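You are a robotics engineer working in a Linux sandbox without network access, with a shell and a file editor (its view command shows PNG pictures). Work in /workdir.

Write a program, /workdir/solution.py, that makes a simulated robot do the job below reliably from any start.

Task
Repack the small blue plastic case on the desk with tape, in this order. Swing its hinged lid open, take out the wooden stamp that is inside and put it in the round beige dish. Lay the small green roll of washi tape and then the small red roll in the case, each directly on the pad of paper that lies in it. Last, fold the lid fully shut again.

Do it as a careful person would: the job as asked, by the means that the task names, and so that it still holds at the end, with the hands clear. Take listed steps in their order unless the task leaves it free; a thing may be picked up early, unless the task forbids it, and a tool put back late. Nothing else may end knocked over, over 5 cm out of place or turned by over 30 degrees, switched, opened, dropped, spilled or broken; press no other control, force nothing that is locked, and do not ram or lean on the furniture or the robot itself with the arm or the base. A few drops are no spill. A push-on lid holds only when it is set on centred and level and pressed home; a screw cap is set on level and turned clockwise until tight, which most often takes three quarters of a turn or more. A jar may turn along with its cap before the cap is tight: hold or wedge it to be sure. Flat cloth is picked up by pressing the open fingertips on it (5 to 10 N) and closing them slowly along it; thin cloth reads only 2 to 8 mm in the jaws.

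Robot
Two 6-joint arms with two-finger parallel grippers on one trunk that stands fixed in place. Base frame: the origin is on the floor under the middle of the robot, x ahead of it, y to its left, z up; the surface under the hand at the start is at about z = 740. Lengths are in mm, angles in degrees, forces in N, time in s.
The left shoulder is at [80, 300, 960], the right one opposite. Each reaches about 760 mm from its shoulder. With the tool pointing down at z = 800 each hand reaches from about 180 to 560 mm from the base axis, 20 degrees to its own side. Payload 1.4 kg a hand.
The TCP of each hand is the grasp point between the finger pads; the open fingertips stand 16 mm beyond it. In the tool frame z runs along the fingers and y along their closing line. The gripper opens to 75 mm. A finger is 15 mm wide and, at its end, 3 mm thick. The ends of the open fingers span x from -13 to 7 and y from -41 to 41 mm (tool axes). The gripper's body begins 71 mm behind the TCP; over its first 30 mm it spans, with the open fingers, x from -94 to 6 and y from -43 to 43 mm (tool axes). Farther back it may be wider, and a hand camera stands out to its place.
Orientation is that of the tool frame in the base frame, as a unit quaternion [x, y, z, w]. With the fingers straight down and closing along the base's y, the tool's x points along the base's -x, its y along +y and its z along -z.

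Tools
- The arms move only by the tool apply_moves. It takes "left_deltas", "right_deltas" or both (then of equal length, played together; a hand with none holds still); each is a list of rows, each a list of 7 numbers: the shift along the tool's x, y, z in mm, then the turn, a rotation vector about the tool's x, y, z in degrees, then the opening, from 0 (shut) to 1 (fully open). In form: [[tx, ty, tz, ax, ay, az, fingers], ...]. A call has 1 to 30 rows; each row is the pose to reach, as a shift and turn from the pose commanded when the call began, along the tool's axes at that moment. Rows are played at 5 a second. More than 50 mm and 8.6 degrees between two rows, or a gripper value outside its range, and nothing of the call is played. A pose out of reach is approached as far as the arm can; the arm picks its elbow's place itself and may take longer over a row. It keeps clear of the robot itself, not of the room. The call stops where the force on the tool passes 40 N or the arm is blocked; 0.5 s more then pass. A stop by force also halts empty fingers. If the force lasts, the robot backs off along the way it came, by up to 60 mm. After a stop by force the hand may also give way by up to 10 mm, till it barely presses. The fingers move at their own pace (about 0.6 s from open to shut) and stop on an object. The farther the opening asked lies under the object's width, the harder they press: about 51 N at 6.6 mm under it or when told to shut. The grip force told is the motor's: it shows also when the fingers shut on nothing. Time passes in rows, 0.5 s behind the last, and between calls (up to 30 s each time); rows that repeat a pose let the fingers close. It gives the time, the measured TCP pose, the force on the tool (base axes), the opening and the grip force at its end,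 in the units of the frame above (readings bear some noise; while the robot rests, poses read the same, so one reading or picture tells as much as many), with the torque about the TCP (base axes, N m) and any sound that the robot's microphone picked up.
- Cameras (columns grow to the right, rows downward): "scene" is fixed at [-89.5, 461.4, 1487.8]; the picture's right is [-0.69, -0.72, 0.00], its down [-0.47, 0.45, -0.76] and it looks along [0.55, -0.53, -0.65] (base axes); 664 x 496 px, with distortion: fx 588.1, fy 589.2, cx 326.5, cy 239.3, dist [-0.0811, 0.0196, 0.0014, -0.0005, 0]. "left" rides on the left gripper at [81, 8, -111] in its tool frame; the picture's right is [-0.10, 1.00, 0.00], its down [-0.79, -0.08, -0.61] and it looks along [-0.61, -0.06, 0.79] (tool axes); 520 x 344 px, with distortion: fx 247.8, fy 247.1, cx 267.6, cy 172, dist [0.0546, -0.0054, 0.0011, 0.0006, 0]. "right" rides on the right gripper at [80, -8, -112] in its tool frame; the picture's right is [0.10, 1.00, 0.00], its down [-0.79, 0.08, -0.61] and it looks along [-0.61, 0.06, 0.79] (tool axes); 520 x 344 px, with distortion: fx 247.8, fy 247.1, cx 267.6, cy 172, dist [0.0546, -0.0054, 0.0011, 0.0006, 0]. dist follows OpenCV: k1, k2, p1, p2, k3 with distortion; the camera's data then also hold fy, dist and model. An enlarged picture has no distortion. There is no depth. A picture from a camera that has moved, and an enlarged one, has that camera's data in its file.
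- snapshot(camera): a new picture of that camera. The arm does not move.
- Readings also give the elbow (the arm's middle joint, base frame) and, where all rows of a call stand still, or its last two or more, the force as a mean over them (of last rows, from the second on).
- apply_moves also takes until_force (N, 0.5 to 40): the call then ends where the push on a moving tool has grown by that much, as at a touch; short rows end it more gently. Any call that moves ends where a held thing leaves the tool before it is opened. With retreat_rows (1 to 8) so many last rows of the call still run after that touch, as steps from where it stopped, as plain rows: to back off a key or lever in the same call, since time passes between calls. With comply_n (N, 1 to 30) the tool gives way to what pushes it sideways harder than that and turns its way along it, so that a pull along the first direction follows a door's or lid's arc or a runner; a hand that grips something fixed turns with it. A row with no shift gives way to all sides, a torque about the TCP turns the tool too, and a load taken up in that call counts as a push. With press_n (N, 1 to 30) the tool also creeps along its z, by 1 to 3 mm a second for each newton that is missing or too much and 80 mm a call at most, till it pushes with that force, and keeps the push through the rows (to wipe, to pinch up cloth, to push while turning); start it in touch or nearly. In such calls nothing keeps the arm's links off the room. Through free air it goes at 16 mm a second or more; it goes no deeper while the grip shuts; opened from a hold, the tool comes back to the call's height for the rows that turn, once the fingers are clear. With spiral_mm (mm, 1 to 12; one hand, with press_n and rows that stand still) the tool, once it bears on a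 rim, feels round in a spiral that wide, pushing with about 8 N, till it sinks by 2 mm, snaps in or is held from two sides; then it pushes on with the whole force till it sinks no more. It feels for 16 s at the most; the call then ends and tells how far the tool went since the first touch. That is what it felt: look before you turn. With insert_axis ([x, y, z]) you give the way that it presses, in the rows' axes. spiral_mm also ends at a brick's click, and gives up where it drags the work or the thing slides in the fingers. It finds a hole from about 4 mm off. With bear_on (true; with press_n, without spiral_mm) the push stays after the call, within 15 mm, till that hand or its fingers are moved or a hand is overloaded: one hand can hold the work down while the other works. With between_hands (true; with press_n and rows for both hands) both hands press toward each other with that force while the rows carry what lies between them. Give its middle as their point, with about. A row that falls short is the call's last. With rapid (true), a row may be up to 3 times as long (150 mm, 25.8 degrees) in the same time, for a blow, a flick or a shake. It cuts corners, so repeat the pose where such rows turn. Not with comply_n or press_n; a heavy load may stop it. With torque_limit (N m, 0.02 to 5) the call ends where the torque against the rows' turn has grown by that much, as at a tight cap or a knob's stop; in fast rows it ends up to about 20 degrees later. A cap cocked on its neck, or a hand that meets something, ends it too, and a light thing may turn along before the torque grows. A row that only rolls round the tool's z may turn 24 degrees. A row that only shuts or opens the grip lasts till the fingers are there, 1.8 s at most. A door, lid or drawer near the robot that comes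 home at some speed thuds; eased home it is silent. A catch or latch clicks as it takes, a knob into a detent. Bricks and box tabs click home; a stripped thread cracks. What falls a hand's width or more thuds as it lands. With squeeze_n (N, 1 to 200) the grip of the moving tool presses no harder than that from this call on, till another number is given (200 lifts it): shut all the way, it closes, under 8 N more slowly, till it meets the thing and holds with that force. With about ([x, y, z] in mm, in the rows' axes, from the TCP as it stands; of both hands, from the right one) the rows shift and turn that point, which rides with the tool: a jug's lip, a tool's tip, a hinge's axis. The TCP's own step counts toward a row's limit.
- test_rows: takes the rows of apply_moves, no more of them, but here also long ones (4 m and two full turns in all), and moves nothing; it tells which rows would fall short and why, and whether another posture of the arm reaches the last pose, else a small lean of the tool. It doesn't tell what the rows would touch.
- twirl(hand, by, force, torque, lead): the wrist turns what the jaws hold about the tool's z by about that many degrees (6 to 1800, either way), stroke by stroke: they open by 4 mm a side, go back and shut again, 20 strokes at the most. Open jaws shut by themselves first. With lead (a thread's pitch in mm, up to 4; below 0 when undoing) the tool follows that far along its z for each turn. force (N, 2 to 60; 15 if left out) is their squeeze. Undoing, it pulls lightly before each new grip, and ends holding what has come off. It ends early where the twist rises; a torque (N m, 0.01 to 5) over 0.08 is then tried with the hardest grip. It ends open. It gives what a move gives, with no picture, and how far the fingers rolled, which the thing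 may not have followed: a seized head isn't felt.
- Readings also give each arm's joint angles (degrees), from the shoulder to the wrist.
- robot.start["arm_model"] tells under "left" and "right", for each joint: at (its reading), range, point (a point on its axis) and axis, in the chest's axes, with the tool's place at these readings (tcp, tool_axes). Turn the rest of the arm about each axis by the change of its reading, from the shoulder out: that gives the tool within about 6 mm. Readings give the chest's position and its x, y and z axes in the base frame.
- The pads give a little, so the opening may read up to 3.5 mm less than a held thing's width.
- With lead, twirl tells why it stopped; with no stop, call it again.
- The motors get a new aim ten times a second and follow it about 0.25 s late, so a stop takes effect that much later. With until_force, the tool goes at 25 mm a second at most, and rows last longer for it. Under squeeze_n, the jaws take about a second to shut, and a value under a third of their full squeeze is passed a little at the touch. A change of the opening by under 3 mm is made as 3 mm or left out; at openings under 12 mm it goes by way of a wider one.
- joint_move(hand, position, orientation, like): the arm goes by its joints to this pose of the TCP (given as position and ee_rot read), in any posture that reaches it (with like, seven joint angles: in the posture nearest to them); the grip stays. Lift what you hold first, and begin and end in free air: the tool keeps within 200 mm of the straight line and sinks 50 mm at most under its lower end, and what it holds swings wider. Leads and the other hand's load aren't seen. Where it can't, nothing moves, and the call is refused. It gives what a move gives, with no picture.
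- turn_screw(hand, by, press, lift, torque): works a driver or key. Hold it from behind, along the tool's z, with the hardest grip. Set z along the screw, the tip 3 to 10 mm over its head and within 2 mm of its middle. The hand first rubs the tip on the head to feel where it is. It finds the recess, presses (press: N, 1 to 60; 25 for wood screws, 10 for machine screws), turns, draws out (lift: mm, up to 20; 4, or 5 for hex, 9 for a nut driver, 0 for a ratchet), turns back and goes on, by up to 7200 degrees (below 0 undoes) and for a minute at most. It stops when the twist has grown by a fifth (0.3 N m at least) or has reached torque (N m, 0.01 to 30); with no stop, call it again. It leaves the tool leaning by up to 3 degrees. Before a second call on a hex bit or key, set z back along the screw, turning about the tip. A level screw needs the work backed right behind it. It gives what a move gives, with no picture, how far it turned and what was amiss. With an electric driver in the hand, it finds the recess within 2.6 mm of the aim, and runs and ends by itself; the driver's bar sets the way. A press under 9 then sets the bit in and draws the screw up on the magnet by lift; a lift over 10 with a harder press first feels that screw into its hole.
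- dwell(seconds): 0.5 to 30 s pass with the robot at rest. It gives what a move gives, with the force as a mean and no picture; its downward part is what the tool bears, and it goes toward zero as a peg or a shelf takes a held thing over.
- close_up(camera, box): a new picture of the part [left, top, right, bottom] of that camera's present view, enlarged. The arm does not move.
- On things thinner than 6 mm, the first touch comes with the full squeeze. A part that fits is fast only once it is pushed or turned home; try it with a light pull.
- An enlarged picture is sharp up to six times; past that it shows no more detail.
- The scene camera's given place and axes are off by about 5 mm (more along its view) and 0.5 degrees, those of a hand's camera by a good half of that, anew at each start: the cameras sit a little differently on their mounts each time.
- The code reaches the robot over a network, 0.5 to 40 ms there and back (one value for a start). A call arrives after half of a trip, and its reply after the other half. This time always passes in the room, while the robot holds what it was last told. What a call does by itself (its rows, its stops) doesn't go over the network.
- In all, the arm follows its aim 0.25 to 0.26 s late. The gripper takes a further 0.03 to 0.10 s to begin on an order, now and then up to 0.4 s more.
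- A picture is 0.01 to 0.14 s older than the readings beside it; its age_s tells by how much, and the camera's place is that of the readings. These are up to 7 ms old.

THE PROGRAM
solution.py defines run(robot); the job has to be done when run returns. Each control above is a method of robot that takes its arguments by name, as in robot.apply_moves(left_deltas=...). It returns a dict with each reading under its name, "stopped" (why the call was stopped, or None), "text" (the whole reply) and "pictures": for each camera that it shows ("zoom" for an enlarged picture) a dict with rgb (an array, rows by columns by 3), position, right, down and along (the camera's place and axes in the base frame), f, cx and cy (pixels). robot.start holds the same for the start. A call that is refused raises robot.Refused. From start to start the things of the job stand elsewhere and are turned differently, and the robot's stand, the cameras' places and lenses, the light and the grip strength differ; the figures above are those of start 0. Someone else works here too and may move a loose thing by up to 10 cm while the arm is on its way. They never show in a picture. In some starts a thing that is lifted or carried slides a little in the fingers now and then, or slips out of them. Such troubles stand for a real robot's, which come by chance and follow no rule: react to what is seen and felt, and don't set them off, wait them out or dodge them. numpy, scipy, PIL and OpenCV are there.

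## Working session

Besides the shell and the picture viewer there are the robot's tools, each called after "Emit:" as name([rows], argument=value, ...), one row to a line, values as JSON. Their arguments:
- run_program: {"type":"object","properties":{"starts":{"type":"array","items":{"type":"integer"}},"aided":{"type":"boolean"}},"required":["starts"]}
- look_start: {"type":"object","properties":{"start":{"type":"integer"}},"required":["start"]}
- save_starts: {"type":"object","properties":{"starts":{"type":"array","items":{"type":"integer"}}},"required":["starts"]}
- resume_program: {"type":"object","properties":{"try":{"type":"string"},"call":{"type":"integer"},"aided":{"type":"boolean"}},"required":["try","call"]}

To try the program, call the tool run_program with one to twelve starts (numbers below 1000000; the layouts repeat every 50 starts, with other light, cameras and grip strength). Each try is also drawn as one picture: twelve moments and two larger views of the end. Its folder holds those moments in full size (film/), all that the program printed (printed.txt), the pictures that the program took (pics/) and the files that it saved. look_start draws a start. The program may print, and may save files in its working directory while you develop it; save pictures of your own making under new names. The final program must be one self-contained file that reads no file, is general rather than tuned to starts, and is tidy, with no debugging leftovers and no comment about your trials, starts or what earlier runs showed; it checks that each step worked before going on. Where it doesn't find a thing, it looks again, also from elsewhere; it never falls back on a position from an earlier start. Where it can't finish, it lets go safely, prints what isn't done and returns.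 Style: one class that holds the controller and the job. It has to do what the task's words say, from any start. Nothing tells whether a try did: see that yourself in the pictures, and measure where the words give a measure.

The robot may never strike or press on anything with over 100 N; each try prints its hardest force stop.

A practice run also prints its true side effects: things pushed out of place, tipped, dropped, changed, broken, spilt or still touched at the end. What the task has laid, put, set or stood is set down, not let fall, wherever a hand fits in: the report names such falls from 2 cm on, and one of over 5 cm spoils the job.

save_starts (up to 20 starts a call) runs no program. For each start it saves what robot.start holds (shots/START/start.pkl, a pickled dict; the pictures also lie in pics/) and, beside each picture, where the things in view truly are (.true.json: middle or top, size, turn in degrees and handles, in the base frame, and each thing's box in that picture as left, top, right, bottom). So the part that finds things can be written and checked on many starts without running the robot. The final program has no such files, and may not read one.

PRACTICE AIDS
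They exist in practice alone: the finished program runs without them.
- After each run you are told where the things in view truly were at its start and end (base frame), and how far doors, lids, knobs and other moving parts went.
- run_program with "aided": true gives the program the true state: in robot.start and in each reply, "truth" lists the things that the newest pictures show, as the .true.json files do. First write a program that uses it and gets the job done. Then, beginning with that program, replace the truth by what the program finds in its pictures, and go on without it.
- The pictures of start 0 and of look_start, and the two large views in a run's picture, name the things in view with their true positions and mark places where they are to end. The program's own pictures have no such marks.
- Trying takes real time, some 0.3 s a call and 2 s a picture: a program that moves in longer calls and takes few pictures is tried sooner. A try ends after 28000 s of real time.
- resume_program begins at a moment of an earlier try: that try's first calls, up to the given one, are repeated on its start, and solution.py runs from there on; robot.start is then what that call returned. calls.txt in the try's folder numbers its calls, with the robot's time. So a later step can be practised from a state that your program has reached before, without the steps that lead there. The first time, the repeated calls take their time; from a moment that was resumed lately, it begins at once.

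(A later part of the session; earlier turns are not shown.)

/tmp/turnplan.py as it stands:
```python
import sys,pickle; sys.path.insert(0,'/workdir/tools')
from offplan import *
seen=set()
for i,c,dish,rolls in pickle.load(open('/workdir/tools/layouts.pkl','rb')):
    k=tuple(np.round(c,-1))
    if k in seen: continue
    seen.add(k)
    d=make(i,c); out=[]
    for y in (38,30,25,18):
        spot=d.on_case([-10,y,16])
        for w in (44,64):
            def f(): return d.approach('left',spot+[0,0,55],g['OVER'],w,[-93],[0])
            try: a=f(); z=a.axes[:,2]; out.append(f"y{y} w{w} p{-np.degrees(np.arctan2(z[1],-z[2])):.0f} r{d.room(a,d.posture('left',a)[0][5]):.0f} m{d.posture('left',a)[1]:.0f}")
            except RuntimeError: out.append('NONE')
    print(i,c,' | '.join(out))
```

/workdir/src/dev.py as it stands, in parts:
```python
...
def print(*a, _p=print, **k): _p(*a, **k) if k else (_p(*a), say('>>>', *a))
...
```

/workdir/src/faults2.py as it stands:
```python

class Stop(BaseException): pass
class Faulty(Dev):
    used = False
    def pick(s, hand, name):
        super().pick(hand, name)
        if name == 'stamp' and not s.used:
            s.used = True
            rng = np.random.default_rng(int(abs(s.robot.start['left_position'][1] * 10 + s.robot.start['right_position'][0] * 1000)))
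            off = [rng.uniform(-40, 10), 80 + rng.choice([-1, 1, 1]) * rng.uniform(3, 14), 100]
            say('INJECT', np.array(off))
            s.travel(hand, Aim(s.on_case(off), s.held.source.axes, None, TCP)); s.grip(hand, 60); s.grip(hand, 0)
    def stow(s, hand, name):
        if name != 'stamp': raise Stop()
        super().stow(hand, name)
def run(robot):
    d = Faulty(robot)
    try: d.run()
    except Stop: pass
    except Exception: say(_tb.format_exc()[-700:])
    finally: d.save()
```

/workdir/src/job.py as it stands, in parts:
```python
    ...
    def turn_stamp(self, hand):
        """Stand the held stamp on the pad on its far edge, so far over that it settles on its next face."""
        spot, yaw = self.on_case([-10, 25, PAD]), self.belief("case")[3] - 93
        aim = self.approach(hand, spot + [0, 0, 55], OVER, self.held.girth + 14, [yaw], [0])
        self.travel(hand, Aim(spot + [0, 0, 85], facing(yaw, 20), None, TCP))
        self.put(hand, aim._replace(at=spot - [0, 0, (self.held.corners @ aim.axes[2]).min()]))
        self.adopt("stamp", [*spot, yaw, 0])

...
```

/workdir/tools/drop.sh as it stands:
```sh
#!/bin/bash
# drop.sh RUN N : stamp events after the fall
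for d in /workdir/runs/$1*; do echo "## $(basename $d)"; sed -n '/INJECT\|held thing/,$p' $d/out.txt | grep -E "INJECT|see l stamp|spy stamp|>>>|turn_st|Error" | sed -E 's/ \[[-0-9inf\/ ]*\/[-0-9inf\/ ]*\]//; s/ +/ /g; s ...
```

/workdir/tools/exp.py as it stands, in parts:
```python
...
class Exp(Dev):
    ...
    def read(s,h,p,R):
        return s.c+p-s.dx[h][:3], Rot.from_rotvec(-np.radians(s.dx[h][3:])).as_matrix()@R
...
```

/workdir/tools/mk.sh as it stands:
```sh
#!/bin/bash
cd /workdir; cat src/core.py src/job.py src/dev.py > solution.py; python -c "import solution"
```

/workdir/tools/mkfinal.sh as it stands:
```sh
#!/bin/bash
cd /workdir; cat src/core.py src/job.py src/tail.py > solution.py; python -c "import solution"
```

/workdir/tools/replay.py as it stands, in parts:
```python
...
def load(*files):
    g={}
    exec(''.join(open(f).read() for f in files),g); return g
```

```bash
cd /workdir && sed -i 's/for y in (38,30,25,18):/for x,y in ((-10,30),(-18,28),(-18,25),(-24,25)):/; s/\[-10,y,16\]/[x,y,16]/' /tmp/turnplan.py && python /tmp/turnplan.py; tools/drop.sh 062 30 | cut -c1-100 | head -90
```

```text
0 [410, 20] y30 w44 p-15 r27 m17 | y30 w64 p-15 r18 m17 | y28 w44 p-15 r20 m18 | y28 w64 p-15 r12 m18 | y25 w44 p-15 r20 m17 | y25 w64 p-15 r12 m17 | y25 w44 p-15 r15 m18 | y25 w64 p-0 r9 m34
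1 [460, 20] y30 w44 p-15 r27 m7 | y30 w64 p-15 r18 m7 | y28 w44 p-15 r20 m8 | y28 w64 p-15 r12 m8 | y25 w44 p-15 r20 m7 | y25 w64 p-15 r12 m7 | y25 w44 p-15 r15 m9 | y25 w64 p-0 r9 m27
4 [510, -30] y30 w44 p10 r29 m1 | y30 w64 p10 r19 m1 | y28 w44 p10 r23 m10 | y28 w64 p10 r14 m10 | y25 w44 p10 r23 m7 | y25 w64 p10 r14 m7 | y25 w44 p10 r17 m13 | y25 w64 p10 r9 m13
5 [460, 70] y30 w44 p-15 r27 m18 | y30 w64 p-15 r18 m18 | y28 w44 p-15 r20 m19 | y28 w64 p-15 r12 m19 | y25 w44 p-15 r20 m19 | y25 w64 p-15 r12 m19 | y25 w44 p-15 r15 m20 | y25 w64 p-0 r9 m32
7 [460, -30] y30 w44 p-5 r29 m5 | y30 w64 p-5 r20 m5 | y28 w44 p-5 r22 m8 | y28 w64 p-5 r13 m8 | y25 w44 p-5 r22 m7 | y25 w64 p-5 r13 m7 | y25 w44 p-5 r16 m9 | y25 w64 p-0 r9 m17
19 [510, 20] y30 w44 p-0 r30 m11 | y30 w64 p-0 r20 m11 | y28 w44 p-5 r22 m5 | y28 w64 p-5 r13 m5 | y25 w44 p-5 r22 m1 | y25 w64 p-5 r13 m1 | y25 w44 p-5 r16 m7 | y25 w64 p-0 r9 m15
27 [510, 70] y30 w44 p-15 r27 m5 | y30 w64 p-15 r18 m5 | y28 w44 p-15 r20 m8 | y28 w64 p-15 r12 m8 | y25 w44 p-15 r20 m7 | y25 w64 p-15 r12 m7 | y25 w44 p-15 r15 m9 | y25 w64 p-0 r9 m24
## 062_start80
INJECT [5 86 100]
>>> : the jaws have lost what they held
#97 ok 0.97>0.96 [487 234 740 0 0] d [-5 13 0] yaw 177 tilt 0
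#99 ok 0.95>0.97 [487 236 739 -0 0] d [-6 15 -0] yaw 177 tilt 0
## 062_start81
INJECT [9 83 100]
>>> : the jaws have lost what they held
#95 ok 0.96>0.96 [448 79 740 7 0] d [-5 -1 0] yaw -172 tilt 0
#97 ok 0.97>0.95 [448 80 739 7 0] d [-5 -0 -0] yaw -172 tilt 0
## 062_start82
INJECT [8 74 100]
>>> : the jaws have lost what they held
#99 ok 0.88>0.79 [458 98 756 101 2] d [-6 -13 0] yaw -175 tilt 90
#102 ok 0.88>0.79 [458 98 756 101 2] d [-6 -13 0] yaw -175 tilt 90
== turn_stamp left
#120 ok 0.68>0.57 [431 101 756 -0 3] d [-12 -14 -0] yaw 179 tilt 180
>>> : the jaws missed the stamp
#136 ok 0.89>0.72 [421 89 756 90 3] d [-10 -13 0] yaw -177 tilt 180
== turn_stamp left
#152 ok 0.89>0.85 [441 103 756 5 3] d [-5 -14 0] yaw 98 tilt 180
== turn_stamp left
#169 ok 0.74>0.72 [447 105 756 -45 2] d [2 -15 0] yaw 93 tilt 135
>>> : the jaws missed the stamp
#185 ok 0.90>0.88 [422 118 756 0 3] d [-3 -13 0] yaw 93 tilt 180
== turn_stamp left
#201 ok 0.75>0.74 [438 115 756 -49 2] d [2 -15 0] yaw 90 tilt 130
>>> : the jaws missed the stamp
#217 ok 0.92>0.85 [439 130 756 220 1] d [-4 -15 0] yaw 58 tilt 90
== turn_stamp left
#234 ok 0.90>0.88 [432 113 756 -3 3] d [-4 -16 0] yaw -92 tilt 180
== turn_stamp left
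#251 ok 0.91>0.92 [430 113 756 266 2] d [-4 -16 -0] yaw 177 tilt 90
== turn_stamp left
#267 ok 0.97>0.97 [430 120 756 -183 0] d [-5 -15 0] yaw 179 tilt 0
## 062_start84
INJECT [1 70 100]
>>> : the jaws have lost what they held
#98 ok 0.89>0.88 [465 76 756 80 3] d [8 -10 0] yaw 173 tilt 180
>>> : something holds the arm back
#108 ok 0.89>0.86 [465 75 756 80 3] d [7 -7 0] yaw 171 tilt 180
== turn_stamp left
#124 ok 0.92>0.81 [451 84 756 271 2] d [7 -9 0] yaw 174 tilt 90
== turn_stamp left
#141 ok 0.96>0.95 [450 91 756 -186 0] d [6 -7 0] yaw 174 tilt 0
```

```bash
cd /workdir && sed -i 's/self.on_case(\[-10, 25, PAD\])/self.on_case([-16, 26, PAD])/' src/job.py && grep -n "on_case(\[-16" src/job.py && cat src/core.py src/job.py src/dev.py src/faults2.py > solution.py && python -c "import solution"
```

```text
451:        spot, yaw = self.on_case([-16, 26, PAD]), self.belief("case")[3] - 93
```

Emit:
run_program(starts=[82,84], aided=true)

```text
start 82: the program ran to its end; ended at 308 s after 152 calls; force stops 0; side effects: none; picture: runs/063_start82/film.png
truly, at the start (base frame, mm): autumn leaves project case lid middle [459.0, 70.0, 798.0], turned to -0.0 degrees (shut 0.0, open 170.0); rubber stamp middle [460.0, 70.0, 771.0], turned -180.0 degrees; sorting dish middle [386.0, 374.0, 758.0], turned -3.0 degrees; washi tape middle [381.0, -151.0, 747.0], turned -48.0 degrees; paper pad middle [460.0, 70.0, 750.0], turned -90.0 degrees; washi tape middle [481.0, -243.0, 747.0], turned 5.0 degrees; class card middle [400.0, -330.0, 741.0], turned -180.0 degrees; sequin packet middle [536.0, 485.0, 875.0], turned 179.0 degrees; sequin packet middle [532.0, 487.0, 846.0], turned 180.0 degrees; sequin packet middle [536.0, 486.0, 817.0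], turned 178.0 degrees; basket middle [535.0, 490.0, 802.0], turned -90.0 degrees; sequin packet middle [531.0, 493.0, 788.0], turned -179.0 degrees; stapler arm middle [635.0, 339.0, 781.0], turned to -0.0 degrees (shut 0.0, open 9.0); sequin packet middle [532.0, 489.0, 759.0], turned -178.0 degrees; coloured pencil middle [648.0, 214.0, 910.0], turned -176.0 degrees; project case middle [460.0, 70.0, 768.0], turned -90.0 degrees
truly, at the end (base frame, mm): autumn leaves project case lid middle [530.0, 78.0, 870.0], turned to 91.9 degrees (shut 0.0, open 170.0); rubber stamp middle [388.0, 377.0, 760.0], turned 13.0 degrees; sorting dish middle [391.0, 376.0, 758.0], turned -4.0 degrees; washi tape middle [381.0, -151.0, 747.0], turned -48.0 degrees; paper pad middle [466.0, 75.0, 750.0], turned -88.0 degrees; washi tape middle [481.0, -243.0, 747.0], turned 5.0 degrees; sequin packet middle [536.0, 485.0, 875.0], turned 179.0 degrees; sequin packet middle [532.0, 487.0, 846.0], turned 180.0 degrees; class card middle [400.0, -330.0, 741.0], turned -180.0 degrees; sequin packet middle [536.0, 486.0, 817.0], turned 178.0 degrees; basket middle [535.0, 490.0, 802.0], turned -90.0 degrees; sequin packet middle [531.0, 493.0, 788.0], turned -179.0 degrees; sequin packet middle [532.0, 489.0, 759.0], turned -178.0 degrees; gel pen middle [655.0, -109.0, 979.0], turned -31.0 degrees; gel pen middle [670.0, -218.0, 1006.0], turned 180.0 degrees; gel pen middle [667.0, -140.0, 1006.0], turned -177.0 degrees
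truly, parts that move: autumn leaves project case lid turns from 0 (shut) to 170 (open) degrees: -0 at the start, -0 to 105.5 on the way, 91.9 at the end; stapler arm turns from 0 (shut) to 9 (open) degrees: -0 at the start, -0 to -0 on the way, -0 at the end
Trying to put the stamp in the dish: the jaws have lost what they held

start 84: the program ran to its end; ended at 325 s after 167 calls; force stops 0; side effects: none; picture: runs/063_start84/film.png
truly, at the start (base frame, mm): autumn leaves project case lid middle [459.0, 70.0, 798.0], turned to -0.0 degrees (shut 0.0, open 170.0); rubber stamp middle [460.0, 70.0, 771.0], turned -180.0 degrees; sorting dish middle [530.0, 252.0, 758.0], turned -7.0 degrees; washi tape middle [409.0, -168.0, 747.0], turned -101.0 degrees; paper pad middle [460.0, 70.0, 750.0], turned -90.0 degrees; washi tape middle [525.0, -77.0, 747.0], turned -164.0 degrees; class card middle [400.0, -330.0, 741.0], turned -180.0 degrees; sequin packet middle [536.0, 485.0, 875.0], turned 179.0 degrees; sequin packet middle [532.0, 487.0, 846.0], turned 180.0 degrees; sequin packet middle [536.0, 486.0, 817.0], turned 178.0 degrees; basket middle [535.0, 490.0, 802.0], turned -90.0 degrees; sequin packet middle [531.0, 493.0, 788.0], turned -179.0 degrees; stapler arm middle [635.0, 339.0, 781.0], turned to -0.0 degrees (shut 0.0, open 9.0); sequin packet middle [532.0, 489.0, 759.0], turned -178.0 degrees; coloured pencil middle [648.0, 214.0, 910.0], turned -176.0 degrees; coloured pencil middle [646.0, 198.0, 910.0], turned -117.0 degrees
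truly, at the end (base frame, mm): autumn leaves project case lid middle [526.0, 70.0, 870.0], turned to 92.5 degrees (shut 0.0, open 170.0); rubber stamp middle [530.0, 254.0, 760.0], turned 172.0 degrees; sorting dish middle [531.0, 252.0, 758.0], turned -6.0 degrees; washi tape middle [409.0, -168.0, 747.0], turned -101.0 degrees; paper pad middle [460.0, 72.0, 750.0], turned -91.0 degrees; washi tape middle [525.0, -77.0, 747.0], turned -164.0 degrees; sequin packet middle [536.0, 485.0, 875.0], turned 179.0 degrees; sequin packet middle [532.0, 487.0, 846.0], turned 180.0 degrees; class card middle [400.0, -330.0, 741.0], turned -180.0 degrees; sequin packet middle [536.0, 486.0, 817.0], turned 178.0 degrees; basket middle [535.0, 490.0, 802.0], turned -90.0 degrees; sequin packet middle [531.0, 493.0, 788.0], turned -179.0 degrees; sequin packet middle [532.0, 489.0, 759.0], turned -178.0 degrees; gel pen middle [655.0, -109.0, 979.0], turned -31.0 degrees; gel pen middle [670.0, -218.0, 1006.0], turned 180.0 degrees; gel pen middle [667.0, -140.0, 1006.0], turned -177.0 degrees
truly, parts that move: autumn leaves project case lid turns from 0 (shut) to 170 (open) degrees: -0 at the start, -0 to 107 on the way, 92.5 at the end; stapler arm turns from 0 (shut) to 9 (open) degrees: -0 at the start, -0 to -0 on the way, -0 at the end
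Trying to put the stamp in the dish: the jaws have lost what they held
```

```bash
cd /workdir && mkdir -p keep/src_063 && cp src/core.py src/job.py keep/src_063/ && tools/mk.sh && tail -5 solution.py
```

```text
def run(robot):
    d = Dev(robot)
    try: d.run()
    except Exception: say(_tb.format_exc()[-700:])
    finally: d.save()
```

Emit:
run_program(starts=[34,38,85,86,87,89], aided=true)

```text
start 34: the program ran to its end; ended at 335 s after 170 calls; force stops 0; side effects: none; picture: runs/064_start34/film.png
truly, at the start (base frame, mm): autumn leaves project case lid middle [459.0, 70.0, 798.0], turned to -0.0 degrees (shut 0.0, open 170.0); rubber stamp middle [460.0, 70.0, 771.0], turned -180.0 degrees; sorting dish middle [530.0, 252.0, 758.0], turned -7.0 degrees; washi tape middle [409.0, -168.0, 747.0], turned -101.0 degrees; paper pad middle [460.0, 70.0, 750.0], turned -90.0 degrees; washi tape middle [525.0, -77.0, 747.0], turned -164.0 degrees; class card middle [400.0, -330.0, 741.0], turned -180.0 degrees; sequin packet middle [536.0, 485.0, 875.0], turned 179.0 degrees; sequin packet middle [532.0, 487.0, 846.0], turned 180.0 degrees; sequin packet middle [536.0, 486.0, 817.0], turned 178.0 degrees; basket middle [535.0, 490.0, 802.0], turned -90.0 degrees; sequin packet middle [531.0, 493.0, 788.0], turned -179.0 degrees; coloured pencil middle [648.0, 214.0, 910.0], turned -176.0 degrees; stapler arm middle [635.0, 339.0, 781.0], turned to -0.0 degrees (shut 0.0, open 9.0); sequin packet middle [532.0, 489.0, 759.0], turned -178.0 degrees; project case middle [460.0, 70.0, 768.0], turned -90.0 degrees
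truly, at the end (base frame, mm): autumn leaves project case lid middle [452.0, 74.0, 798.0], turned to -0.0 degrees (shut 0.0, open 170.0); rubber stamp middle [529.0, 257.0, 760.0], turned 173.0 degrees; sorting dish middle [532.0, 253.0, 758.0], turned -5.0 degrees; washi tape middle [437.0, 95.0, 763.0], turned -108.0 degrees; paper pad middle [463.0, 74.0, 750.0], turned -89.0 degrees; washi tape middle [477.0, 52.0, 763.0], turned 147.0 degrees; sequin packet middle [536.0, 485.0, 875.0], turned 179.0 degrees; sequin packet middle [532.0, 487.0, 846.0], turned 180.0 degrees; class card middle [400.0, -330.0, 741.0], turned -180.0 degrees; sequin packet middle [536.0, 486.0, 817.0], turned 178.0 degrees; basket middle [535.0, 490.0, 802.0], turned -90.0 degrees; sequin packet middle [531.0, 493.0, 788.0], turned -179.0 degrees; sequin packet middle [532.0, 489.0, 759.0], turned -178.0 degrees; gel pen middle [655.0, -109.0, 979.0], turned -31.0 degrees; gel pen middle [670.0, -218.0, 1006.0], turned 180.0 degrees; gel pen middle [667.0, -140.0, 1006.0], turned -177.0 degrees
truly, parts that move: autumn leaves project case lid turns from 0 (shut) to 170 (open) degrees: -0 at the start, -0 to 106.4 on the way, -0 at the end; stapler arm turns from 0 (shut) to 9 (open) degrees: -0 at the start, -0 to -0 on the way, -0 at the end
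Trying to lay the green roll in the case: the green roll is no longer where it was
The case is repacked and shut.

start 38: the program ran to its end; ended at 351 s after 179 calls; force stops 0; side effects: none; picture: runs/064_start38/film.png
truly, at the start (base frame, mm): autumn leaves project case lid middle [509.0, -30.0, 798.0], turned to -0.0 degrees (shut 0.0, open 170.0); rubber stamp middle [510.0, -30.0, 771.0], turned -180.0 degrees; sorting dish middle [436.0, 157.0, 758.0], turned 98.0 degrees; washi tape middle [482.0, -201.0, 747.0], turned -166.0 degrees; paper pad middle [510.0, -30.0, 750.0], turned -90.0 degrees; washi tape middle [568.0, -251.0, 747.0], turned -69.0 degrees; class card middle [450.0, -430.0, 741.0], turned -180.0 degrees; sequin packet middle [586.0, 385.0, 875.0], turned 179.0 degrees; sequin packet middle [582.0, 387.0, 846.0], turned 180.0 degrees; sequin packet middle [586.0, 386.0, 817.0], turned 178.0 degrees; sequin packet middle [581.0, 393.0, 788.0], turned -179.0 degrees; basket middle [585.0, 390.0, 802.0], turned -90.0 degrees; sequin packet middle [582.0, 389.0, 759.0], turned -178.0 degrees; stapler arm middle [685.0, 239.0, 781.0], turned to -0.0 degrees (shut 0.0, open 9.0); project case middle [510.0, -30.0, 768.0], turned -90.0 degrees; stapler middle [685.0, 240.0, 756.0], turned -100.0 degrees
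truly, at the end (base frame, mm): autumn leaves project case lid middle [484.0, -32.0, 798.0], turned to -0.0 degrees (shut 0.0, open 170.0); rubber stamp middle [441.0, 157.0, 760.0], turned 159.0 degrees; sorting dish middle [437.0, 157.0, 758.0], turned 98.0 degrees; washi tape middle [472.0, -8.0, 763.0], turned -152.0 degrees; paper pad middle [495.0, -32.0, 750.0], turned -92.0 degrees; washi tape middle [508.0, -55.0, 763.0], turned -89.0 degrees; sequin packet middle [586.0, 385.0, 875.0], turned 179.0 degrees; sequin packet middle [582.0, 387.0, 846.0], turned 180.0 degrees; class card middle [450.0, -430.0, 741.0], turned -180.0 degrees; basket middle [585.0, 390.0, 802.0], turned -90.0 degrees; coloured pencil middle [698.0, 114.0, 910.0], turned -176.0 degrees; stapler arm middle [685.0, 239.0, 781.0], turned to -0.0 degrees (shut 0.0, open 9.0); coloured pencil middle [696.0, 98.0, 910.0], turned -117.0 degrees; coloured pencil middle [712.0, 120.0, 910.0], turned 124.0 degrees; gel pen middle [705.0, -209.0, 979.0], turned -31.0 degrees; stapler middle [685.0, 240.0, 756.0], turned -100.0 degrees
truly, parts that move: autumn leaves project case lid turns from 0 (shut) to 170 (open) degrees: -0 at the start, -0 to 105.1 on the way, -0 at the end; stapler arm turns from 0 (shut) to 9 (open) degrees: -0 at the start, -0 to -0 on the way, -0 at the end
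Trying to put the stamp in the dish: stopped in row 6 (left hand): the held thing left the tool; the commanded pose is now the measured one
The case is repacked and shut.

start 85: the program ran to its end; ended at 325 s after 165 calls; force stops 0; side effects: none; picture: runs/064_start85/film.png
truly, at the start (base frame, mm): autumn leaves project case lid middle [459.0, 20.0, 798.0], turned to -0.0 degrees (shut 0.0, open 170.0); rubber stamp middle [460.0, 20.0, 771.0], turned -180.0 degrees; sorting dish middle [378.0, 272.0, 758.0], turned 94.0 degrees; washi tape middle [405.0, -188.0, 747.0], turned 136.0 degrees; paper pad middle [460.0, 20.0, 750.0], turned -90.0 degrees; washi tape middle [520.0, -279.0, 747.0], turned -164.0 degrees; class card middle [400.0, -380.0, 741.0], turned -180.0 degrees; sequin packet middle [536.0, 435.0, 875.0], turned 179.0 degrees; sequin packet middle [532.0, 437.0, 846.0], turned 180.0 degrees; sequin packet middle [536.0, 436.0, 817.0], turned 178.0 degrees; basket middle [535.0, 440.0, 802.0], turned -90.0 degrees; sequin packet middle [531.0, 443.0, 788.0], turned -179.0 degrees; sequin packet middle [532.0, 439.0, 759.0], turned -178.0 degrees; stapler arm middle [635.0, 289.0, 781.0], turned to -0.0 degrees (shut 0.0, open 9.0); stapler middle [635.0, 290.0, 756.0], turned -100.0 degrees; coloured pencil middle [648.0, 164.0, 910.0], turned -176.0 degrees
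truly, at the end (base frame, mm): autumn leaves project case lid middle [452.0, 22.0, 798.0], turned to -0.0 degrees (shut 0.0, open 170.0); rubber stamp middle [372.0, 276.0, 760.0], turned 171.0 degrees; sorting dish middle [378.0, 274.0, 758.0], turned 94.0 degrees; washi tape middle [439.0, 43.0, 763.0], turned 131.0 degrees; paper pad middle [463.0, 22.0, 750.0], turned -92.0 degrees; washi tape middle [474.0, -2.0, 763.0], turned -173.0 degrees; sequin packet middle [536.0, 435.0, 875.0], turned 179.0 degrees; class card middle [400.0, -380.0, 741.0], turned -180.0 degrees; sequin packet middle [532.0, 437.0, 846.0], turned 180.0 degrees; basket middle [535.0, 440.0, 802.0], turned -90.0 degrees; gel pen middle [655.0, -159.0, 979.0], turned -31.0 degrees; gel pen middle [670.0, -268.0, 1006.0], turned 180.0 degrees; gel pen middle [667.0, -190.0, 1006.0], turned -177.0 degrees; coloured pencil middle [648.0, 164.0, 910.0], turned -176.0 degrees; stapler arm middle [635.0, 289.0, 781.0], turned to -0.0 degrees (shut 0.0, open 9.0); gel pen middle [670.0, -300.0, 1006.0], turned 180.0 degrees
truly, parts that move: autumn leaves project case lid turns from 0 (shut) to 170 (open) degrees: -0 at the start, -0 to 105.6 on the way, -0 at the end; stapler arm turns from 0 (shut) to 9 (open) degrees: -0 at the start, -0 to -0 on the way, -0 at the end
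The case is repacked and shut.

start 86: the program ran to its end; ended at 332 s after 170 calls; force stops 0; side effects: none; picture: runs/064_start86/film.png
truly, at the start (base frame, mm): autumn leaves project case lid middle [509.0, 70.0, 798.0], turned to -0.0 degrees (shut 0.0, open 170.0); rubber stamp middle [510.0, 70.0, 771.0], turned -180.0 degrees; sorting dish middle [523.0, 255.0, 758.0], turned -146.0 degrees; washi tape middle [548.0, -255.0, 747.0], turned 104.0 degrees; paper pad middle [510.0, 70.0, 750.0], turned -90.0 degrees; washi tape middle [548.0, -168.0, 747.0], turned 83.0 degrees; class card middle [450.0, -330.0, 741.0], turned -180.0 degrees; sequin packet middle [586.0, 485.0, 875.0], turned 179.0 degrees; sequin packet middle [582.0, 487.0, 846.0], turned 180.0 degrees; sequin packet middle [586.0, 486.0, 817.0], turned 178.0 degrees; basket middle [585.0, 490.0, 802.0], turned -90.0 degrees; sequin packet middle [581.0, 493.0, 788.0], turned -179.0 degrees; project case middle [510.0, 70.0, 768.0], turned -90.0 degrees; sequin packet middle [582.0, 489.0, 759.0], turned -178.0 degrees; stapler arm middle [685.0, 339.0, 781.0], turned to -0.0 degrees (shut 0.0, open 9.0); coloured pencil middle [698.0, 214.0, 910.0], turned -176.0 degrees
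truly, at the end (base frame, mm): autumn leaves project case lid middle [478.0, 73.0, 798.0], turned to -0.0 degrees (shut 0.0, open 170.0); rubber stamp middle [523.0, 257.0, 760.0], turned 173.0 degrees; sorting dish middle [524.0, 255.0, 758.0], turned -147.0 degrees; washi tape middle [463.0, 92.0, 763.0], turned 125.0 degrees; paper pad middle [490.0, 74.0, 750.0], turned -88.0 degrees; washi tape middle [503.0, 53.0, 763.0], turned 64.0 degrees; sequin packet middle [586.0, 485.0, 875.0], turned 179.0 degrees; sequin packet middle [582.0, 487.0, 846.0], turned 180.0 degrees; class card middle [450.0, -330.0, 741.0], turned -180.0 degrees; sequin packet middle [586.0, 486.0, 817.0], turned 178.0 degrees; basket middle [585.0, 490.0, 802.0], turned -90.0 degrees; gel pen middle [705.0, -109.0, 979.0], turned -31.0 degrees; gel pen middle [717.0, -140.0, 1006.0], turned -177.0 degrees; gel pen middle [720.0, -218.0, 1006.0], turned 180.0 degrees; coloured pencil middle [698.0, 214.0, 910.0], turned -176.0 degrees; stapler arm middle [685.0, 339.0, 781.0], turned to -0.0 degrees (shut 0.0, open 9.0)
truly, parts that move: autumn leaves project case lid turns from 0 (shut) to 170 (open) degrees: -0 at the start, -0 to 107.7 on the way, -0 at the end; stapler arm turns from 0 (shut) to 9 (open) degrees: -0 at the start, -0 to -0 on the way, -0 at the end
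The case is repacked and shut.

start 87: the program ran to its end; ended at 342 s after 175 calls; force stops 0; side effects: none; picture: runs/064_start87/film.png
truly, at the start (base frame, mm): autumn leaves project case lid middle [409.0, 70.0, 798.0], turned to -0.0 degrees (shut 0.0, open 170.0); rubber stamp middle [410.0, 70.0, 771.0], turned -180.0 degrees; sorting dish middle [462.0, 230.0, 758.0], turned -99.0 degrees; washi tape middle [305.0, -164.0, 747.0], turned 56.0 degrees; paper pad middle [410.0, 70.0, 750.0], turned -90.0 degrees; washi tape middle [507.0, -234.0, 747.0], turned 61.0 degrees; class card middle [350.0, -330.0, 741.0], turned -180.0 degrees; sequin packet middle [486.0, 485.0, 875.0], turned 179.0 degrees; sequin packet middle [482.0, 487.0, 846.0], turned 180.0 degrees; sequin packet middle [486.0, 486.0, 817.0], turned 178.0 degrees; stapler arm middle [585.0, 339.0, 781.0], turned to -0.0 degrees (shut 0.0, open 9.0); coloured pencil middle [598.0, 214.0, 910.0], turned -176.0 degrees; coloured pencil middle [612.0, 220.0, 910.0], turned 124.0 degrees; basket middle [485.0, 490.0, 802.0], turned -90.0 degrees; stapler middle [585.0, 340.0, 756.0], turned -100.0 degrees; pen cup middle [610.0, 205.0, 890.0], turned 180.0 degrees
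truly, at the end (base frame, mm): autumn leaves project case lid middle [403.0, 73.0, 798.0], turned to -0.0 degrees (shut 0.0, open 170.0); rubber stamp middle [461.0, 234.0, 760.0], turned 152.0 degrees; sorting dish middle [463.0, 230.0, 758.0], turned -100.0 degrees; washi tape middle [386.0, 94.0, 763.0], turned 0.0 degrees; paper pad middle [414.0, 73.0, 750.0], turned -87.0 degrees; washi tape middle [427.0, 51.0, 763.0], turned 46.0 degrees; sequin packet middle [486.0, 485.0, 875.0], turned 179.0 degrees; sequin packet middle [482.0, 487.0, 846.0], turned 180.0 degrees; class card middle [350.0, -330.0, 741.0], turned -180.0 degrees; sequin packet middle [486.0, 486.0, 817.0], turned 178.0 degrees; basket middle [485.0, 490.0, 802.0], turned -90.0 degrees; sequin packet middle [481.0, 493.0, 788.0], turned -179.0 degrees; gel pen middle [605.0, -109.0, 979.0], turned -31.0 degrees; sequin packet middle [482.0, 489.0, 759.0], turned -178.0 degrees; gel pen middle [620.0, -218.0, 1006.0], turned 180.0 degrees; gel pen middle [617.0, -140.0, 1006.0], turned -177.0 degrees
truly, parts that move: autumn leaves project case lid turns from 0 (shut) to 170 (open) degrees: -0 at the start, -0 to 106.9 on the way, -0 at the end; stapler arm turns from 0 (shut) to 9 (open) degrees: -0 at the start, -0 to -0 on the way, -0 at the end
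The case is repacked and shut.

start 89: the program ran to its end; ended at 334 s after 164 calls; force stops 0; side effects: none; picture: runs/064_start89/film.png
truly, at the start (base frame, mm): autumn leaves project case lid middle [459.0, 70.0, 798.0], turned to -0.0 degrees (shut 0.0, open 170.0); rubber stamp middle [460.0, 70.0, 771.0], turned -180.0 degrees; sorting dish middle [464.0, 250.0, 758.0], turned -167.0 degrees; washi tape middle [355.0, -69.0, 747.0], turned -106.0 degrees; paper pad middle [460.0, 70.0, 750.0], turned -90.0 degrees; washi tape middle [511.0, -270.0, 747.0], turned -118.0 degrees; class card middle [400.0, -330.0, 741.0], turned -180.0 degrees; sequin packet middle [536.0, 485.0, 875.0], turned 179.0 degrees; sequin packet middle [532.0, 487.0, 846.0], turned 180.0 degrees; sequin packet middle [536.0, 486.0, 817.0], turned 178.0 degrees; basket middle [535.0, 490.0, 802.0], turned -90.0 degrees; sequin packet middle [531.0, 493.0, 788.0], turned -179.0 degrees; stapler arm middle [635.0, 339.0, 781.0], turned to -0.0 degrees (shut 0.0, open 9.0); sequin packet middle [532.0, 489.0, 759.0], turned -178.0 degrees; coloured pencil middle [648.0, 214.0, 910.0], turned -176.0 degrees; project case middle [460.0, 70.0, 768.0], turned -90.0 degrees
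truly, at the end (base frame, mm): autumn leaves project case lid middle [457.0, 75.0, 798.0], turned to -0.0 degrees (shut 0.0, open 170.0); rubber stamp middle [439.0, 319.0, 760.0], turned -129.0 degrees; sorting dish middle [443.0, 317.0, 758.0], turned -168.0 degrees; washi tape middle [441.0, 96.0, 763.0], turned -136.0 degrees; paper pad middle [468.0, 76.0, 750.0], turned -89.0 degrees; washi tape middle [480.0, 53.0, 763.0], turned -125.0 degrees; sequin packet middle [536.0, 485.0, 875.0], turned 179.0 degrees; sequin packet middle [532.0, 487.0, 846.0], turned 180.0 degrees; class card middle [400.0, -330.0, 741.0], turned -180.0 degrees; sequin packet middle [536.0, 486.0, 817.0], turned 178.0 degrees; basket middle [535.0, 490.0, 802.0], turned -90.0 degrees; sequin packet middle [531.0, 493.0, 788.0], turned -179.0 degrees; sequin packet middle [532.0, 489.0, 759.0], turned -178.0 degrees; gel pen middle [655.0, -109.0, 979.0], turned -31.0 degrees; gel pen middle [667.0, -140.0, 1006.0], turned -177.0 degrees; gel pen middle [670.0, -218.0, 1006.0], turned 180.0 degrees
truly, parts that move: autumn leaves project case lid turns from 0 (shut) to 170 (open) degrees: -0 at the start, -0 to 106.5 on the way, -0 at the end; stapler arm turns from 0 (shut) to 9 (open) degrees: -0 at the start, -0 to -0 on the way, -0 at the end
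The case is repacked and shut.
```

```bash
cd /workdir && cat > /tmp/mv.py <<'E'
import pickle,sys,numpy as np
np.set_printoptions(precision=0,suppress=True,linewidth=200)
L=pickle.load(open(f'/workdir/runs/{sys.argv[1]}/log.pkl','rb'))
last=None
for i,(n,kw,r) in enumerate(L):
    t=[t for t in r.get('truth',[]) if t['name'].endswith(sys.argv[2])]
    if t:
        v=np.array(t[0]['centre'])
        if last is None or np.linalg.norm(v-last)>6: print(i,n,v,t[0].get('tilt'),'left at',np.array(r.get('left_position',[0])))
        last=v
E
python /tmp/mv.py 064_start89 dish; grep -n "dish" runs/064_start89/out.txt | sed -E 's/ \[[-0-9inf\/ ]*\/[-0-9inf\/ ]*\]//; s/ +/ /g' | cut -c1-140; echo; python /tmp/mv.py 064_start38 stamp; tools/drop.sh 064_start38 10
```

```text
0 start [464. 250. 758.] 0 left at [398. 299. 884.]
76 apply_moves [441. 317. 758.] 0 left at [448. 264. 837.]
2:#6 spy dish ok 0.78 [453.8 258.7 740. 0. ] d [-10.2 8.7 0. ] yaw -167.0 tilt 0
84:== sight left dish
86:#77 see l dish ok 0.90>0.91 [437.9 309.3 739.9 0. ] d [-3.1 -7.7 -0.1] yaw -167.0 tilt 0
88:#79 see l dish ok 0.91>0.92 [437.7 309.5 739.9 0. ] d [-3.3 -7.5 -0.1] yaw -167.0 tilt 0
102:#91 see l dish ok 0.81>0.79 [437.2 309.4 739.9 0. ] d [-3.8 -7.6 -0.1] yaw -167.0 tilt 0
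112:== sight left dish
114:#101 see l dish ok 0.92>0.93 [437.4 309.3 739.9 0. ] d [-5.6 -7.7 -0.1] yaw -168.0 tilt 0

0 start [510. -30. 771.] 0 left at [400. 298. 886.]
27 apply_moves [433. -30. 770.] 92 left at [440.  24. 900.]
28 apply_moves [439. -30. 769.] 90 left at [439.  71. 916.]
56 apply_moves [491. -34. 783.] 41 left at [423.  21. 883.]
57 apply_moves [522. -35. 773.] 3 left at [442.  21. 819.]
86 apply_moves [510. -31. 771.] 0 left at [451. -46. 851.]
100 apply_moves [430. 158. 824.] 1 left at [424. 153. 842.]
102 apply_moves [434. 157. 774.] 1 left at [428. 152. 792.]
103 apply_moves [440. 156. 778.] 0 left at [434. 152. 796.]
105 apply_moves [443. 156. 772.] 0 left at [436. 150. 790.]
106 apply_moves [442. 157. 765.] 0 left at [435. 150. 784.]
## 064_start38
>>> : stopped in row 6 (left hand): the held thing left the tool; the commanded pose is now the measured one
#93 ok 0.95>0.95 [500 -24 756 1 0] d [-9 6 0] yaw -179 tilt 0
>>> The case is repacked and shut.
```

```bash
cd /workdir && tools/mkfinal.sh && wc -l solution.py && awk 'length>120{print FILENAME": "FNR": "length}' solution.py; python - <<'E'
import ast,re
s=open('/workdir/solution.py').read()
t=ast.parse(s)
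names=[n.name for n in ast.walk(t) if isinstance(n,ast.FunctionDef)]
for n in t.body:
    if isinstance(n,ast.Assign):
        for x in n.targets:
            names+= [e.id for e in ast.walk(x) if isinstance(e,ast.Name)]
print([n for n in names if len(re.findall(r'\b'+n+r'\b',s))<2])
print([l for l in s.split('\n') if 'print(' in l or 'open(' in l or 'truth' in l])
E
python -m pyflakes solution.py 2>&1 | head; mkdir -p keep/final_065 && cp solution.py keep/final_065/ && cp src/core.py src/job.py keep/final_065/
```

```text
1378 solution.py
['__init__']
['                print(f"Trying to {words}: {setback}")', '        print("Not done: " + "; ".join(undone) if undone else "The case is repacked and shut.")']
python3.13: No module named pyflakes
```

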